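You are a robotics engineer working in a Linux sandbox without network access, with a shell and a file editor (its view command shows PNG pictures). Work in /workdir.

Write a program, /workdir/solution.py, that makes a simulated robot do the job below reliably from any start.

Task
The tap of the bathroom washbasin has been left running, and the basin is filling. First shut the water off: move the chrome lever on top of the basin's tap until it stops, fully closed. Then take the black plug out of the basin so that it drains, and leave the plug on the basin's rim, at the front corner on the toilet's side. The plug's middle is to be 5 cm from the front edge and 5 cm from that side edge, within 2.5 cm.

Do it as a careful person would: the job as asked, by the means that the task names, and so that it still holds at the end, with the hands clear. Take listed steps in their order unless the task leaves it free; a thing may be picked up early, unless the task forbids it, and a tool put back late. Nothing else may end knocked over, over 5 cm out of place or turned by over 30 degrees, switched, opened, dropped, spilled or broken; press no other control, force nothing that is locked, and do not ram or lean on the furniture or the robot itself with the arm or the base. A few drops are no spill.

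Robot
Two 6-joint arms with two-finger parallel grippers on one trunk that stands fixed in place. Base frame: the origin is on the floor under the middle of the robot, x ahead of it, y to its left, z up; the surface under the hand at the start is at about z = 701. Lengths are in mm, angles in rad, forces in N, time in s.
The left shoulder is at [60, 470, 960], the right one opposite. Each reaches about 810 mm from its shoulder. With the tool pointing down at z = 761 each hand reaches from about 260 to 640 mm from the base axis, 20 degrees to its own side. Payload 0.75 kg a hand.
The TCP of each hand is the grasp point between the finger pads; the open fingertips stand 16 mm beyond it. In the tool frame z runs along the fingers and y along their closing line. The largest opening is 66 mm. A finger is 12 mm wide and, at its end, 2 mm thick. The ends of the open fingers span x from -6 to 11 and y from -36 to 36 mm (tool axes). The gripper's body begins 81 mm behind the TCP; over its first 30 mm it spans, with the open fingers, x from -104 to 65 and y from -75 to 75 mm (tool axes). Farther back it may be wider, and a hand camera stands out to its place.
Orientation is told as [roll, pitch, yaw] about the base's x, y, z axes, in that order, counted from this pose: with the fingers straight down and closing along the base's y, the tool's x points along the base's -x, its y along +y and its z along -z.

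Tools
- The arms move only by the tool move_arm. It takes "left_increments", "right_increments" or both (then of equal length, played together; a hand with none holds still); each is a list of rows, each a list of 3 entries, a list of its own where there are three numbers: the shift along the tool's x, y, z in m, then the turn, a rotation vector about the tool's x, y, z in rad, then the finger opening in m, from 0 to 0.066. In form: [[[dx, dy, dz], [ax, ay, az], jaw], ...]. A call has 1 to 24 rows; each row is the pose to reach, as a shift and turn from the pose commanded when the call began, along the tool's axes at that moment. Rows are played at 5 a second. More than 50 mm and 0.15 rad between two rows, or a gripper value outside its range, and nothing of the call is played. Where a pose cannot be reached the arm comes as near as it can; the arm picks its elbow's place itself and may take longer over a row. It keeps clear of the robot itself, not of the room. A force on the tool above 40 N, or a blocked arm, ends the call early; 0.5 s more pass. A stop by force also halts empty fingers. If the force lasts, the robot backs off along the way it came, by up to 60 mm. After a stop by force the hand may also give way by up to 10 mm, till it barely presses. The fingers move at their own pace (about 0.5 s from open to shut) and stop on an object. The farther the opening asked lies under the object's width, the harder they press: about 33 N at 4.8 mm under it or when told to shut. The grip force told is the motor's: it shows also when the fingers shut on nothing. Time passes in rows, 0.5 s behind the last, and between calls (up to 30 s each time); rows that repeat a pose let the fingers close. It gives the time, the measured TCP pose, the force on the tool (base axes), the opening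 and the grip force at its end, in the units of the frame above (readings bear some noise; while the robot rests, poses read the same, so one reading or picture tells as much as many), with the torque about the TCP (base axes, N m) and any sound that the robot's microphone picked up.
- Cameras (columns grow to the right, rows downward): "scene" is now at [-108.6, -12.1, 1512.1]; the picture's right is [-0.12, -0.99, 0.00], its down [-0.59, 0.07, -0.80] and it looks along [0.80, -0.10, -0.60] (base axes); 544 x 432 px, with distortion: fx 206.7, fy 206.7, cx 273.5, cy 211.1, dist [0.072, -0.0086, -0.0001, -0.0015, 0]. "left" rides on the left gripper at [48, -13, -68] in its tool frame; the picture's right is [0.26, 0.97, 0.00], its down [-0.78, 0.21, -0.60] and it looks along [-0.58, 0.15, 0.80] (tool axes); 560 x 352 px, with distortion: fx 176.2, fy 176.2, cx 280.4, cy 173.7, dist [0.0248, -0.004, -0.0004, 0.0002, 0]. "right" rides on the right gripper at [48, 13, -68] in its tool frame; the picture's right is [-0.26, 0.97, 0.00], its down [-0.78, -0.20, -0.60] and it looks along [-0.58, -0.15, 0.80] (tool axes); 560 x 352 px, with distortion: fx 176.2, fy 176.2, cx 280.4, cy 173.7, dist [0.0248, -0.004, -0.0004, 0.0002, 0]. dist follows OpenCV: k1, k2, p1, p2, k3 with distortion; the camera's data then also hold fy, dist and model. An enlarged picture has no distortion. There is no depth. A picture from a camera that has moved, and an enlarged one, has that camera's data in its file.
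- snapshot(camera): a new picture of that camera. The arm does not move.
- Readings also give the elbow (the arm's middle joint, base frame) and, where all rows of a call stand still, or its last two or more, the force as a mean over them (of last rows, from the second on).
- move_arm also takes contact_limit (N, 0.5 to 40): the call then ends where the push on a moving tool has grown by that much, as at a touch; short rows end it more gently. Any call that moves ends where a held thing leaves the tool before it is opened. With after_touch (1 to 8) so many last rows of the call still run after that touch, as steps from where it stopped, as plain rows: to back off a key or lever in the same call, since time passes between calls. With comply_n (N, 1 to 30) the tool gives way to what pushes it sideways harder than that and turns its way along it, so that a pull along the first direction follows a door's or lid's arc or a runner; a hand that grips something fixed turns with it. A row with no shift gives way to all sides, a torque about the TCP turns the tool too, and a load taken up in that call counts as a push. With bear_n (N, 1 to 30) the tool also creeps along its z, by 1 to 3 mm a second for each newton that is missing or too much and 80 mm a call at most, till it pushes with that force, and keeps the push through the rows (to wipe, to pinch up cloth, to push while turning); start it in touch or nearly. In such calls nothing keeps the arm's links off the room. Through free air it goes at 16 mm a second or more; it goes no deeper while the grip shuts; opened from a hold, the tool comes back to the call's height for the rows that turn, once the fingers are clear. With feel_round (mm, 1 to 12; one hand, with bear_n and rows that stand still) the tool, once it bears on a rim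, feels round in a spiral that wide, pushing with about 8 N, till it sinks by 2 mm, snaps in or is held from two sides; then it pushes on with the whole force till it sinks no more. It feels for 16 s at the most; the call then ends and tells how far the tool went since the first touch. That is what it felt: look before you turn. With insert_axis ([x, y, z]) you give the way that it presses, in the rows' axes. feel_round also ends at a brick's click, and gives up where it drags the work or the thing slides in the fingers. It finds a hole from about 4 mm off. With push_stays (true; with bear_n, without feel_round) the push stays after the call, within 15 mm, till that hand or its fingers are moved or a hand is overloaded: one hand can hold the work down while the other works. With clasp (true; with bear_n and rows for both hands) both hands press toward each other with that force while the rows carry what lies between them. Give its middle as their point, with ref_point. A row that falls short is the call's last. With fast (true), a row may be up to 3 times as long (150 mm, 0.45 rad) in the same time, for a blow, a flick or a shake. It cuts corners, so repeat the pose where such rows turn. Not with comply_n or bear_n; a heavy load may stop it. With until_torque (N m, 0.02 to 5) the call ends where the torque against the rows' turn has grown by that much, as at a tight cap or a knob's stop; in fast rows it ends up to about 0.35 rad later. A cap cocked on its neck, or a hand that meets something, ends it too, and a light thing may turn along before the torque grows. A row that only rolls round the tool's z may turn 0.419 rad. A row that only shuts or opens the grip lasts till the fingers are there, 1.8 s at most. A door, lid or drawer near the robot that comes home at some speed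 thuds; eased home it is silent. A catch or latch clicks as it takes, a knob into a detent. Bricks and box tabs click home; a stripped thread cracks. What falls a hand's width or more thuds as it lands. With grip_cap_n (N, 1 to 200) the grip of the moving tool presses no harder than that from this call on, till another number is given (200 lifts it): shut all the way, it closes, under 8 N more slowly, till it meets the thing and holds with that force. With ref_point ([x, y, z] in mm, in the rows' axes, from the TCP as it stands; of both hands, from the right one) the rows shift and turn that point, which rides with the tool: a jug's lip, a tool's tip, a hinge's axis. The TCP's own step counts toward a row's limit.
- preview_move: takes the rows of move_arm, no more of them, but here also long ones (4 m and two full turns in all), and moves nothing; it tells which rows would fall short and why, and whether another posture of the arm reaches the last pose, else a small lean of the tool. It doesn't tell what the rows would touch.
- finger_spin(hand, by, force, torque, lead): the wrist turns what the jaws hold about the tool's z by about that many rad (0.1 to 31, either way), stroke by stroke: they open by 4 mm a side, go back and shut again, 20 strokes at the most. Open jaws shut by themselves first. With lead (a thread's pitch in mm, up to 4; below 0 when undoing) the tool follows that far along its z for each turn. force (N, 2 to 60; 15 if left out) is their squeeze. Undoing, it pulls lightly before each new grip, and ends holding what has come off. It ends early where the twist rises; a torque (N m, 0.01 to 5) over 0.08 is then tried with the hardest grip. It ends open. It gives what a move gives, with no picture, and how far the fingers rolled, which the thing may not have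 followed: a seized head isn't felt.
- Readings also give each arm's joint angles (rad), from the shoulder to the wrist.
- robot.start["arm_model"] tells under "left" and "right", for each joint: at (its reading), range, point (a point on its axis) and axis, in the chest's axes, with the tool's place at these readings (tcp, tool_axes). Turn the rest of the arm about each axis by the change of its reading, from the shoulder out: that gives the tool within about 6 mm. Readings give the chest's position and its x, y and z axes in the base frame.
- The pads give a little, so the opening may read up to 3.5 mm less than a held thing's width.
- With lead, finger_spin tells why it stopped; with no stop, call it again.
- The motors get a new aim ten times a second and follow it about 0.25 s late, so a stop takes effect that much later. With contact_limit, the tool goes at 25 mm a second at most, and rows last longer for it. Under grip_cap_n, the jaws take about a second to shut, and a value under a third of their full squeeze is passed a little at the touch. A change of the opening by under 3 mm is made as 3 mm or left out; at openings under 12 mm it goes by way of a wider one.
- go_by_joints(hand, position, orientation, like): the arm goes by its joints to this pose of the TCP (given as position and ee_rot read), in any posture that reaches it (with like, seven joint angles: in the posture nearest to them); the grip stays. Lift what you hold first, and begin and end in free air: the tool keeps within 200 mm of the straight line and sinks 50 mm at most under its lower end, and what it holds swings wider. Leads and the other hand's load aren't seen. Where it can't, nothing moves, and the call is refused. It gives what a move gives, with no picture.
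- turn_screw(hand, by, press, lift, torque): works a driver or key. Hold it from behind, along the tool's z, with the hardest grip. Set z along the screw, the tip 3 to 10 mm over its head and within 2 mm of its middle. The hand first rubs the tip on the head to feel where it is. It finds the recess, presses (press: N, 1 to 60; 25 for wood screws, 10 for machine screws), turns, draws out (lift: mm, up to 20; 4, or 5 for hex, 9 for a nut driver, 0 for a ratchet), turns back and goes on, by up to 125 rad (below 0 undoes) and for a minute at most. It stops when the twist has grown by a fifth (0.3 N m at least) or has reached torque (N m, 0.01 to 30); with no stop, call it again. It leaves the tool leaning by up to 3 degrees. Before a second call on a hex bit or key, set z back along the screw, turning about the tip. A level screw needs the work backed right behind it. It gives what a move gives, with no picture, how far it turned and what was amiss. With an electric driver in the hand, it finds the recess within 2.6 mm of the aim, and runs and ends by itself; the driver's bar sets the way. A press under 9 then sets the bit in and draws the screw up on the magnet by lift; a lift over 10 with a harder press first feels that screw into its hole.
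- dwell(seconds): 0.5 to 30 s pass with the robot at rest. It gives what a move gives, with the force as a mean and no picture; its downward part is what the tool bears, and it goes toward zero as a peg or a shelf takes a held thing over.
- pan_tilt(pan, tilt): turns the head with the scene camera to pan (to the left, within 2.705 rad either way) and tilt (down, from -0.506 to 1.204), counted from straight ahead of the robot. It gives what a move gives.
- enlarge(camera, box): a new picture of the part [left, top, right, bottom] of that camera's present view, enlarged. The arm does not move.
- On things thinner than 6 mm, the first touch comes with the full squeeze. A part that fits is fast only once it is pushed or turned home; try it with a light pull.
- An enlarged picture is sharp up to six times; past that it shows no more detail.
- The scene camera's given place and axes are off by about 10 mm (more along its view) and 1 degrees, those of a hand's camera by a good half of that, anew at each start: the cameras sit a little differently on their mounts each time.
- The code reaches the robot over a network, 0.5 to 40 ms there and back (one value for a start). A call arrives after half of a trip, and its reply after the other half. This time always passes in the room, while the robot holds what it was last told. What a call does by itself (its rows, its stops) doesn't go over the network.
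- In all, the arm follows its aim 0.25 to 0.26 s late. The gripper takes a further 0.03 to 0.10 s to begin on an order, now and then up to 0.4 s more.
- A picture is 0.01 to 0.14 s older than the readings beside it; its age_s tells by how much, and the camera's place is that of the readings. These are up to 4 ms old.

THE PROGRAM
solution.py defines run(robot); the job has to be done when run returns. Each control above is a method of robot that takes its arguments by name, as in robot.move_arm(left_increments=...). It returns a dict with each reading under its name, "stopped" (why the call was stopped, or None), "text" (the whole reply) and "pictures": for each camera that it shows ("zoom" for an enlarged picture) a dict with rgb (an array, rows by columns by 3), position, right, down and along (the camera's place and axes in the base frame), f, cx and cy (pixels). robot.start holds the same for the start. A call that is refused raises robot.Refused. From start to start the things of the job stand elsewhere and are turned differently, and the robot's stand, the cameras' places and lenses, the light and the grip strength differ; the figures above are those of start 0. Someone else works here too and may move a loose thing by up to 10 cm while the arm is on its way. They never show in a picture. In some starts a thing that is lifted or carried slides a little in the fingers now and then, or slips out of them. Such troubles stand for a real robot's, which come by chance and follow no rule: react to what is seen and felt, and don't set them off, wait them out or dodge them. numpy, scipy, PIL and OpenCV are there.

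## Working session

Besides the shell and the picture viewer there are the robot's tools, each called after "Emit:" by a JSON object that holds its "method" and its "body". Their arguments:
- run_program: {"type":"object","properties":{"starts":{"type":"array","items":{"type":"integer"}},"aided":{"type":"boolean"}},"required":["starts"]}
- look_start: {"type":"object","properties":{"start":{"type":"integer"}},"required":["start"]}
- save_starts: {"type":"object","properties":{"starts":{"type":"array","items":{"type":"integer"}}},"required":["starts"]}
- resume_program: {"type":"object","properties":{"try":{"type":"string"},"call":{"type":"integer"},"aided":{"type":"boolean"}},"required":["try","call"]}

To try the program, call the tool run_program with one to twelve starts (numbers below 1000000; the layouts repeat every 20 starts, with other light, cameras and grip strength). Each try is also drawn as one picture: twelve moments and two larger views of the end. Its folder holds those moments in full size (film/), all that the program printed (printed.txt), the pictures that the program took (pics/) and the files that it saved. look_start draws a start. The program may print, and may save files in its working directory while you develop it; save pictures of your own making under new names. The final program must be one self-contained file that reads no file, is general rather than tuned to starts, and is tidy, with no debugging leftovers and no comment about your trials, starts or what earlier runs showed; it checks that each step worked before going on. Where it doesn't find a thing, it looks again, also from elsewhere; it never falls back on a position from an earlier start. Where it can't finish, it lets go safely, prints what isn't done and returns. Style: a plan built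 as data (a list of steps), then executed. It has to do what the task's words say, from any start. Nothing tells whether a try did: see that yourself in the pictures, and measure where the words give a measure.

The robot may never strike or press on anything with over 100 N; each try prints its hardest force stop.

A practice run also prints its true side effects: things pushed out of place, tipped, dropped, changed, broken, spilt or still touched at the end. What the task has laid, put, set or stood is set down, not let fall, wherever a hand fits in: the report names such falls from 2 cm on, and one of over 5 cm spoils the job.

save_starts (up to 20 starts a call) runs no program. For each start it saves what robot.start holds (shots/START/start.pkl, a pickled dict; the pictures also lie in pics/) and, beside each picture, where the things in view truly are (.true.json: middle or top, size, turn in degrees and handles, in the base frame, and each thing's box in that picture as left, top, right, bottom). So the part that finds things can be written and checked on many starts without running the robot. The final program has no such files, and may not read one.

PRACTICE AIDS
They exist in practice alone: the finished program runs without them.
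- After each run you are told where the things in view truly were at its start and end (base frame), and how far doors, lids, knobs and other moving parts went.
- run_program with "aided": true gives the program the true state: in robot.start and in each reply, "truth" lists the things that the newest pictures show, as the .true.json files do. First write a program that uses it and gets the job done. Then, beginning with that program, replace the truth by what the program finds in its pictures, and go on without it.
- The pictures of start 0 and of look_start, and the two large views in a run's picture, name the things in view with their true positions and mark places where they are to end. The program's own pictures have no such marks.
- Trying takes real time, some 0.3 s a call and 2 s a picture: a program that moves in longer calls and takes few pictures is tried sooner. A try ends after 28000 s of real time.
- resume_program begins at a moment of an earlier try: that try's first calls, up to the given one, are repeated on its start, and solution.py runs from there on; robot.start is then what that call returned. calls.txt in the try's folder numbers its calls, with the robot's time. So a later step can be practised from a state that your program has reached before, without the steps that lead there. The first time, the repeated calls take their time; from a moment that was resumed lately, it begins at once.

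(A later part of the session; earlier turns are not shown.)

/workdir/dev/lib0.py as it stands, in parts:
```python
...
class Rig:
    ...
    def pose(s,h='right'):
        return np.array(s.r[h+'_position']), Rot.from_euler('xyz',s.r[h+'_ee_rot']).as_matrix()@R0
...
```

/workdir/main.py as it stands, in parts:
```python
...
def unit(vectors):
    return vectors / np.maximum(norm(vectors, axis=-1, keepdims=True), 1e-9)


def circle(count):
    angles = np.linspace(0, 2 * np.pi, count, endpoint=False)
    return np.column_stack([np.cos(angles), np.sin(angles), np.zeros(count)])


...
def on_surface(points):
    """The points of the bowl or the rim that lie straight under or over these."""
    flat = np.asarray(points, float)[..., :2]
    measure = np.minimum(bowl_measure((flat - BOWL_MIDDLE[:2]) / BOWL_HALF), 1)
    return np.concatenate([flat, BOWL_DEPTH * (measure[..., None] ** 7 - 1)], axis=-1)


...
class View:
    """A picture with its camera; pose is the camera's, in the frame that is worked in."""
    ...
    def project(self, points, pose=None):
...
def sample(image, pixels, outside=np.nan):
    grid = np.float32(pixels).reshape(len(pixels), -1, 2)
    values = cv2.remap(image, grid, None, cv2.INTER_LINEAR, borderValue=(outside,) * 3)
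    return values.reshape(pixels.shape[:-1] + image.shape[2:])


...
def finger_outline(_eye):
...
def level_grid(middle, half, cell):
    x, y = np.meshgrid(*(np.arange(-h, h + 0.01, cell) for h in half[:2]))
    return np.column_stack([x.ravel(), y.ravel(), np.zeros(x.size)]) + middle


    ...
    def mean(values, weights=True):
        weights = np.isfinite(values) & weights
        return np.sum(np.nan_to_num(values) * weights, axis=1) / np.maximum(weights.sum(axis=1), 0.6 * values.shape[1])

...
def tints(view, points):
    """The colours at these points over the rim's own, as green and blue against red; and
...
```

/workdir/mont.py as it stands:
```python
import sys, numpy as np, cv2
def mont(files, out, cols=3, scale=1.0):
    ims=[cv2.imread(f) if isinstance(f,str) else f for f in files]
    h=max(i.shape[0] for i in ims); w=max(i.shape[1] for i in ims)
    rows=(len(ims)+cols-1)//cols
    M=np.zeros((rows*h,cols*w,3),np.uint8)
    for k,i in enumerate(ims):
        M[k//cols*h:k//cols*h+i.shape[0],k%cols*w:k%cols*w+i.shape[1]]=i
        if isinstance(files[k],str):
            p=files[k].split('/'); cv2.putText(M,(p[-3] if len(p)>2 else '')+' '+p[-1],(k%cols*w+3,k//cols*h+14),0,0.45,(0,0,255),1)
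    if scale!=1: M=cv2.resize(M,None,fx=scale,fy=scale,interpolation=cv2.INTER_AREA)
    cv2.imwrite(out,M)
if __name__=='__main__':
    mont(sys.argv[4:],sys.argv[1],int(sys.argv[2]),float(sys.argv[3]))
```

```bash
cd /workdir && cat > dev/util.py <<'E'
import sys,pickle,glob,importlib.util,numpy as np,cv2
sys.path.insert(0,'/workdir')
import main as M
from mont import mont
np.set_printoptions(linewidth=200,suppress=True,precision=2)
def log(run): return pickle.load(open(f'/workdir/runs/{run}/log.pkl','rb'))
def view(e,fit=False):
    v=M.View(e['pic']); v.pose=e['res'][1] if fit else e['pose']; return v
def bgr(v,scale=1,gain=None):
    g=gain or 200/max(np.percentile(v.rgb.mean(2),85),1)
    im=np.clip(v.rgb[...,::-1]*g,0,255).astype(np.uint8)
    return cv2.resize(im,None,fx=scale,fy=scale,interpolation=cv2.INTER_CUBIC)
def dots(im,v,pts,scale=1,c=(0,0,255),r=1,pose=None):
    for p in v.project(np.array(pts,float).reshape(-1,3),pose):
        if np.all(abs(p)<5000): cv2.circle(im,tuple(int(round(a)) for a in (p+.5)*scale-.5),r,c,-1)
    return im
def text(im,s,y=14): cv2.putText(im,s,(3,y),0,0.5,(0,0,255),1); return im
def start(n): return pickle.load(open(f'/workdir/shots/{n}/start.pkl','rb'))
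class Fake:
    def __init__(s,n): s.start=start(n)
E
cat > dev/t3.py <<'E'
from util import *
ims=[]
for e in log('008_start12')+log('008_start5')[:2]:
    if e['kind']=='align finger_outline':
        v=view(e); im=bgr(v,3)
        p=M.finger_outline(0)[0]
        dots(im,v,p,3,(255,0,0),2); dots(im,v,p,3,(0,0,255),2,e['res'][1])
        ims.append(im[330:900,400:1300])
mont(ims,'/workdir/pics/a.png',2,1)
for n in range(20):
    s=start(n); print(n,s['left_position'],s['left_ee_rot'],s['left_joint angles'],'|',s['right_position'],s['right_ee_rot'],s['right_joint angles'])
print(np.array(s['arm_model']['left']['range']))
E
python3 dev/t3.py
```

```text
0 [300.2, 469.6, 1157.4] [0.002, 0.009, 0.0] [0.003, -0.337, 0.0, 1.588, -0.002, 1.901, 0.002] | [298.2, -191.4, 1131.7] [-0.007, 0.009, 0.002] [0.862, 0.065, 0.0, 1.251, 0.002, 1.838, 0.86]
1 [300.2, 470.3, 1157.7] [-0.002, 0.005, 0.0] [-0.003, -0.337, 0.0, 1.588, 0.002, 1.899, -0.003] | [305.9, -286.0, 1132.7] [-0.007, 0.007, 0.002] [0.642, -0.141, 0.0, 1.487, 0.0, 1.806, 0.641]
2 [300.0, 470.2, 1157.7] [-0.002, 0.005, 0.0] [-0.002, -0.337, 0.0, 1.587, 0.002, 1.899, -0.002] | [346.5, -365.9, 1132.5] [-0.005, 0.009, 0.002] [0.349, -0.148, 0.0, 1.496, -0.002, 1.805, 0.347]
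3 [300.3, 469.7, 1157.1] [0.002, 0.01, 0.0] [0.003, -0.335, 0.0, 1.588, -0.002, 1.901, 0.002] | [321.2, -267.9, 1132.8] [-0.005, 0.007, 0.002] [0.658, -0.065, 0.0, 1.401, 0.002, 1.813, 0.656]
4 [284.0, 63.2, 1131.2] [0.012, 0.005, 0.0] [1.068, 0.531, 0.0, 0.548, 0.0, 2.079, 1.066] | [281.0, -215.6, 1132.9] [-0.007, 0.007, 0.002] [0.853, -0.042, 0.0, 1.375, 0.002, 1.817, 0.853]
5 [300.3, 470.0, 1158.1] [0.0, 0.005, 0.004] [0.0, -0.339, 0.0, 1.587, 0.0, 1.899, 0.002] | [318.6, -271.5, 1132.5] [-0.009, 0.005, -0.002] [0.656, -0.079, 0.0, 1.419, -0.003, 1.812, 0.656]
6 [300.1, 469.8, 1157.1] [0.001, 0.009, 0.002] [0.002, -0.337, 0.0, 1.588, -0.002, 1.901, 0.002] | [303.7, -288.4, 1132.5] [-0.007, 0.009, 0.0] [0.641, -0.15, 0.0, 1.497, 0.0, 1.806, 0.641]
7 [300.5, 469.9, 1157.6] [0.002, 0.007, 0.0] [0.002, -0.337, 0.0, 1.587, -0.002, 1.899, 0.002] | [295.8, -194.8, 1132.2] [-0.007, 0.009, 0.0] [0.86, 0.049, 0.0, 1.267, 0.002, 1.836, 0.86]
8 [299.9, 469.7, 1157.3] [0.002, 0.009, 0.002] [0.002, -0.337, 0.0, 1.588, -0.002, 1.901, 0.002] | [278.2, -220.0, 1132.6] [-0.007, 0.007, 0.0] [0.853, -0.058, 0.0, 1.395, 0.0, 1.815, 0.852]
9 [285.1, 59.2, 1130.7] [0.014, 0.007, 0.0] [1.07, 0.564, 0.0, 0.49, 0.0, 2.103, 1.068] | [321.6, -268.6, 1132.2] [-0.009, 0.007, 0.0] [0.658, -0.063, 0.0, 1.403, -0.002, 1.813, 0.656]
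10 [300.1, 469.7, 1157.5] [0.002, 0.007, 0.002] [0.002, -0.337, 0.0, 1.587, -0.002, 1.899, 0.002] | [314.5, -276.8, 1132.0] [-0.007, 0.009, 0.0] [0.651, -0.099, 0.0, 1.443, 0.0, 1.808, 0.649]
11 [286.3, 53.6, 1130.1] [0.014, 0.007, 0.001] [1.073, 0.628, 0.0, 0.372, 0.0, 2.157, 1.073] | [296.7, -194.0, 1131.6] [-0.011, 0.007, 0.0] [0.862, 0.056, 0.0, 1.262, 0.0, 1.838, 0.862]
12 [300.3, 469.9, 1157.7] [0.002, 0.007, 0.002] [0.002, -0.337, 0.0, 1.587, -0.002, 1.899, 0.002] | [281.0, -216.2, 1132.3] [-0.007, 0.007, 0.0] [0.853, -0.042, 0.0, 1.377, 0.0, 1.817, 0.853]
13 [300.2, 469.5, 1157.5] [0.002, 0.007, 0.0] [0.003, -0.337, 0.0, 1.587, -0.002, 1.899, 0.002] | [280.5, -217.5, 1131.6] [-0.011, 0.007, 0.0] [0.853, -0.045, 0.0, 1.384, 0.0, 1.815, 0.853]
14 [300.0, 470.4, 1157.0] [-0.002, 0.01, -0.002] [-0.002, -0.337, 0.0, 1.588, 0.002, 1.901, -0.003] | [286.7, -208.8, 1131.5] [-0.011, 0.009, 0.0] [0.857, -0.009, 0.0, 1.342, 0.0, 1.822, 0.855]
15 [300.0, 470.4, 1158.1] [0.0, 0.007, 0.0] [-0.002, -0.337, 0.0, 1.587, 0.0, 1.901, -0.003] | [299.7, -293.1, 1186.9] [-0.008, 0.009, 0.002] [0.637, -0.11, 0.0, 1.264, -0.002, 2.002, 0.634]
16 [300.1, 470.5, 1157.3] [0.0, 0.009, -0.002] [-0.002, -0.337, 0.0, 1.588, 0.0, 1.899, -0.003] | [282.4, -214.0, 1161.8] [-0.007, 0.009, 0.002] [0.855, -0.002, 0.0, 1.227, 0.003, 1.927, 0.852]
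17 [300.3, 470.6, 1162.8] [-0.002, 0.007, 0.0] [-0.003, -0.332, 0.0, 1.564, 0.002, 1.916, -0.003] | [280.5, -217.7, 1166.8] [-0.01, 0.007, 0.0] [0.853, -0.009, 0.0, 1.22, 0.0, 1.944, 0.852]
18 [285.0, 58.9, 1131.1] [0.012, 0.005, 0.0] [1.07, 0.567, 0.0, 0.482, 0.0, 2.107, 1.07] | [333.0, -310.5, 1133.0] [-0.005, 0.007, 0.002] [0.529, -0.112, 0.0, 1.454, -0.002, 1.808, 0.527]
19 [285.9, 53.4, 1130.9] [0.012, 0.005, 0.0] [1.073, 0.634, 0.0, 0.358, 0.0, 2.164, 1.073] | [292.9, -198.8, 1132.6] [-0.007, 0.005, 0.004] [0.862, 0.031, 0.0, 1.29, 0.0, 1.831, 0.857]
[[-3.05  3.05]
 [-1.82  1.22]
 [ 0.    0.  ]
 [ 0.03  3.11]
 [-3.05  3.05]
 [-1.83  2.2 ]
 [-3.05  3.05]]
```

View /workdir/pics/a.png

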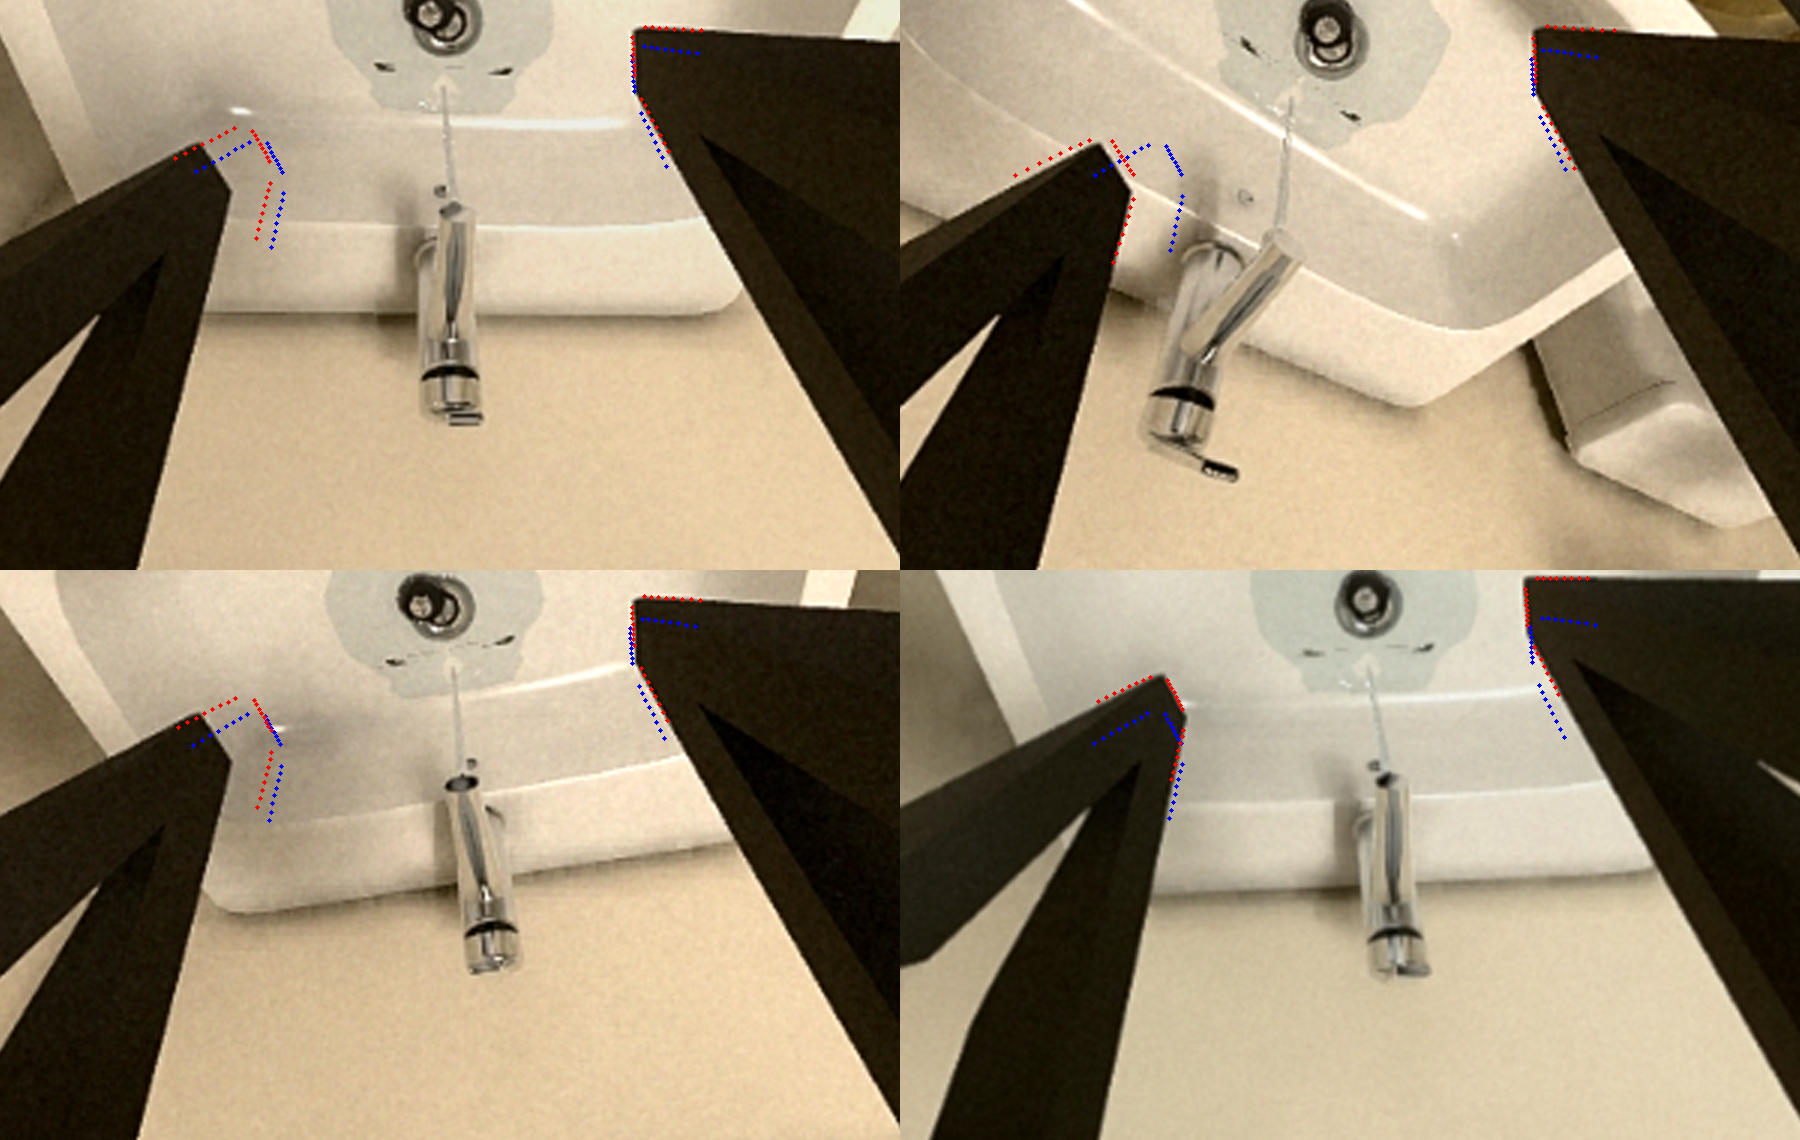

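```bash
cd /workdir && cat > dev/t4.py <<'E'
from util import *
ims=[];st=[]
for s in (1,2,3,4,5,6,7,8,10):
    L=[e for e in log(f'008_start{s}') if e['kind']=='stream']
    for k in (0,2):
        v=view(L[k])
        side=M.unit(np.cross(M.NOZZLE-v.pose[:3,3],M.UP))
        strip=M.NOZZLE-np.arange(-20,150)[:,None,None]*M.UP+np.arange(-22,23)[:,None]*side
        g=M.sample(v.gray,v.project(strip),0)
        st.append(cv2.resize(np.uint8(np.clip((g-0.55)*450,0,255)),None,fx=2,fy=2)[...,None].repeat(3,2))
mont(st,'/workdir/pics/b.png',18,1)
L=log('008_start5'); P=[e for e in L if e['kind']=='plug']
for e in P[:4]:
    v=view(e); im=bgr(v); dots(im,v,e['res'][1]+M.circle(24)*24+M.UP*4); ims.append(im)
L=[e for e in log('008_start3') if e['kind']=='stream']
for e in L[0:3:2]:
    v=view(e); im=bgr(v); dots(im,v,M.NOZZLE-np.arange(10,95,10)[:,None]*M.UP); 
    for a,b,r in M.TAP_PARTS: dots(im,v,np.linspace(a,b,6),c=(255,0,0))
    ims.append(im)
mont(ims,'/workdir/pics/a.png',3,1)
E
python3 dev/t4.py
```

```text
(no output)
```

View /workdir/pics/a.png

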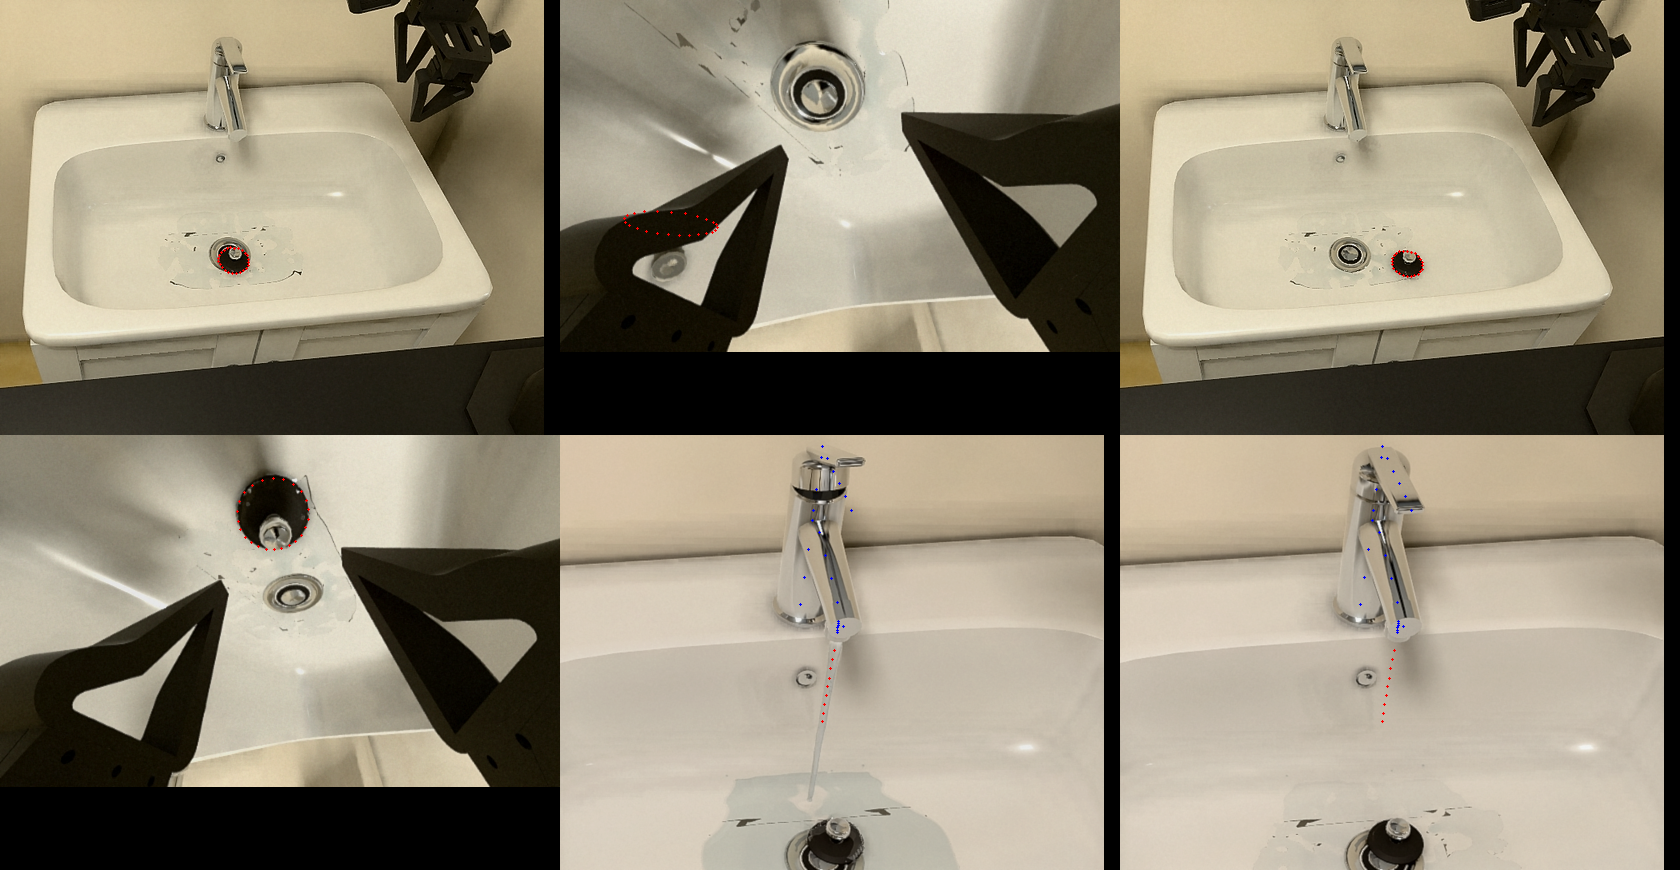

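View /workdir/pics/b.png

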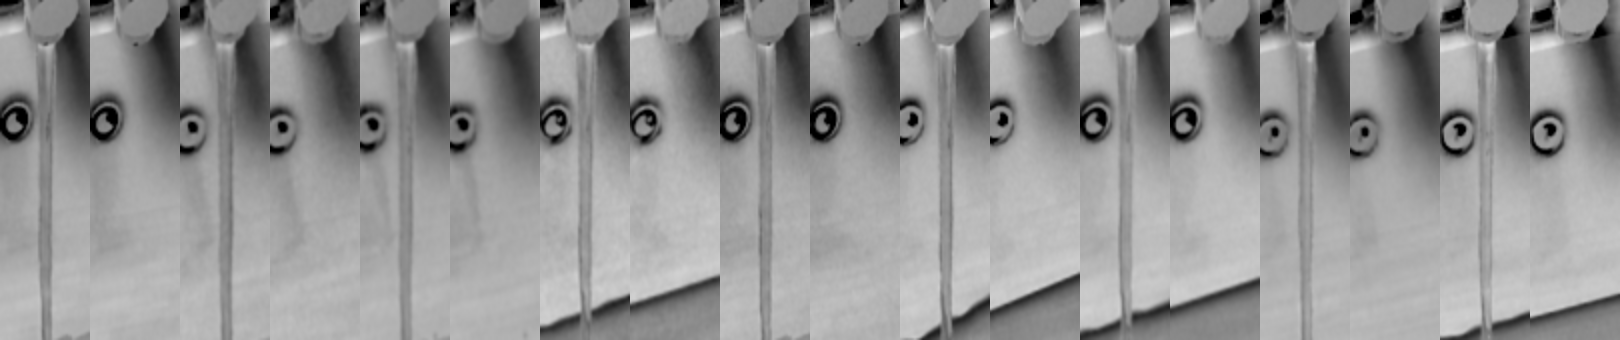

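```bash
cd /workdir && cat > dev/t5.py <<'E'
from util import *
ims=[];hs=[]
floor=M.on_surface(M.level_grid(M.BOWL_MIDDLE,M.BOWL_HALF*0.5,5))
for s in (1,2,3,4,5,6,7,8,10):
    L=log(f'008_start{s}')
    es=[[e for e in L if e['kind']=='align rim_outline'][0],[e for e in L if e['kind']=='plug'][0],[e for e in L if e['kind']=='tints'][-1]]
    out=[]
    for k,e in enumerate(es):
        v=view(e,k==0); t,lit=M.tints(v,floor); c=t.mean(1)[lit]
        out.append('%s %.2f'%(np.percentile(c,[10,50,90])*100,np.mean(c>0.04)))
        ims.append(bgr(v,0.36))
    print(s,*out)
    v=view(L[-1]); im=bgr(v)
    for side in (1,-1):
        g=M.level_grid([120,side*650,-40],(70,170),10)
        t,lit=M.tints(v,g); dots(im,v,g[::5])
        print('    side',side,'lit %.2f'%lit.mean(),np.percentile(t[lit,1],[10,50,90])*100 if lit.any() else '')
    hs.append(im)
mont(ims,'/workdir/pics/a.png',9,1); mont(hs[:6],'/workdir/pics/b.png',3,0.9)
for s in (1,2,3,4,5,6,7,8,10):
    l=[x for x in open(f'/workdir/runs/008_start{s}/out.txt') if 'push' in x and 'w 12' in x]
    print(s,[x.split('err [')[1].split()[2] for x in l])
E
python3 dev/t5.py
```

```text
1 [1.66 4.97 5.96] 0.57 [0.92 1.6  3.1 ] 0.01 [0.75 1.57 2.99] 0.02
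    side 1 lit 0.98 [-14.    -4.14   0.38]
    side -1 lit 1.00 [-17.37 -12.91 -10.79]
2 [1.55 4.58 5.91] 0.52 [1.03 1.9  3.26] 0.01 [0.87 1.75 2.91] 0.01
    side 1 lit 1.00 [-13.65  -1.46   1.65]
    side -1 lit 1.00 [-17.92 -13.39 -10.9 ]
3 [1.5  4.35 5.85] 0.52 [1.16 1.94 3.31] 0.01 [1.05 1.9  3.04] 0.01
    side 1 lit 1.00 [-14.2   -1.43   1.73]
    side -1 lit 1.00 [-14.36 -12.31 -11.12]
4 [3.3  6.17 6.67] 0.89 [3.1  6.02 6.62] 0.89 [0.93 1.61 2.  ] 0.00
    side 1 lit 0.98 [-16.12  -2.9    0.11]
    side -1 lit 1.00 [-14.87 -12.85 -11.84]
5 [1.6  5.12 6.05] 0.61 [1.04 1.87 3.25] 0.01 [0.99 1.93 3.27] 0.02
    side 1 lit 0.98 [-12.9   -3.46   0.71]
    side -1 lit 1.00 [-17.24 -12.75 -10.78]
6 [4.44 6.24 6.78] 0.92 [3.89 6.02 6.66] 0.90 [0.6  1.21 1.63] 0.00
    side 1 lit 0.99 [-14.18  -3.85   1.63]
    side -1 lit 1.00 [-14.57 -12.31 -10.84]
7 [4.7  6.16 6.66] 0.93 [4.77 6.19 6.69] 0.93 [1.2  1.81 2.16] 0.00
    side 1 lit 0.98 [-14.29  -3.96   0.69]
    side -1 lit 1.00 [-14.04 -11.69 -10.9 ]
8 [0.65 3.69 5.64] 0.44 [1.  2.1 3.2] 0.01 [0.94 2.02 3.11] 0.02
    side 1 lit 1.00 [-13.88   0.46   2.45]
    side -1 lit 1.00 [-13.79 -12.48 -11.19]
10 [2.76 5.65 6.46] 0.79 [2.86 6.   6.73] 0.78 [0.96 1.69 2.56] 0.00
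    side 1 lit 1.00 [-13.41  -0.29   1.54]
    side -1 lit 0.99 [-13.67 -12.21 -11.47]
1 ['12.7', '24.1']
2 ['11.9', '23.6']
3 ['24.6']
4 ['12.8', '24.1']
5 ['14.9', '26.5', '38.', '49.5']
6 ['13.2', '24.8']
7 ['23.9']
8 []
10 []
```

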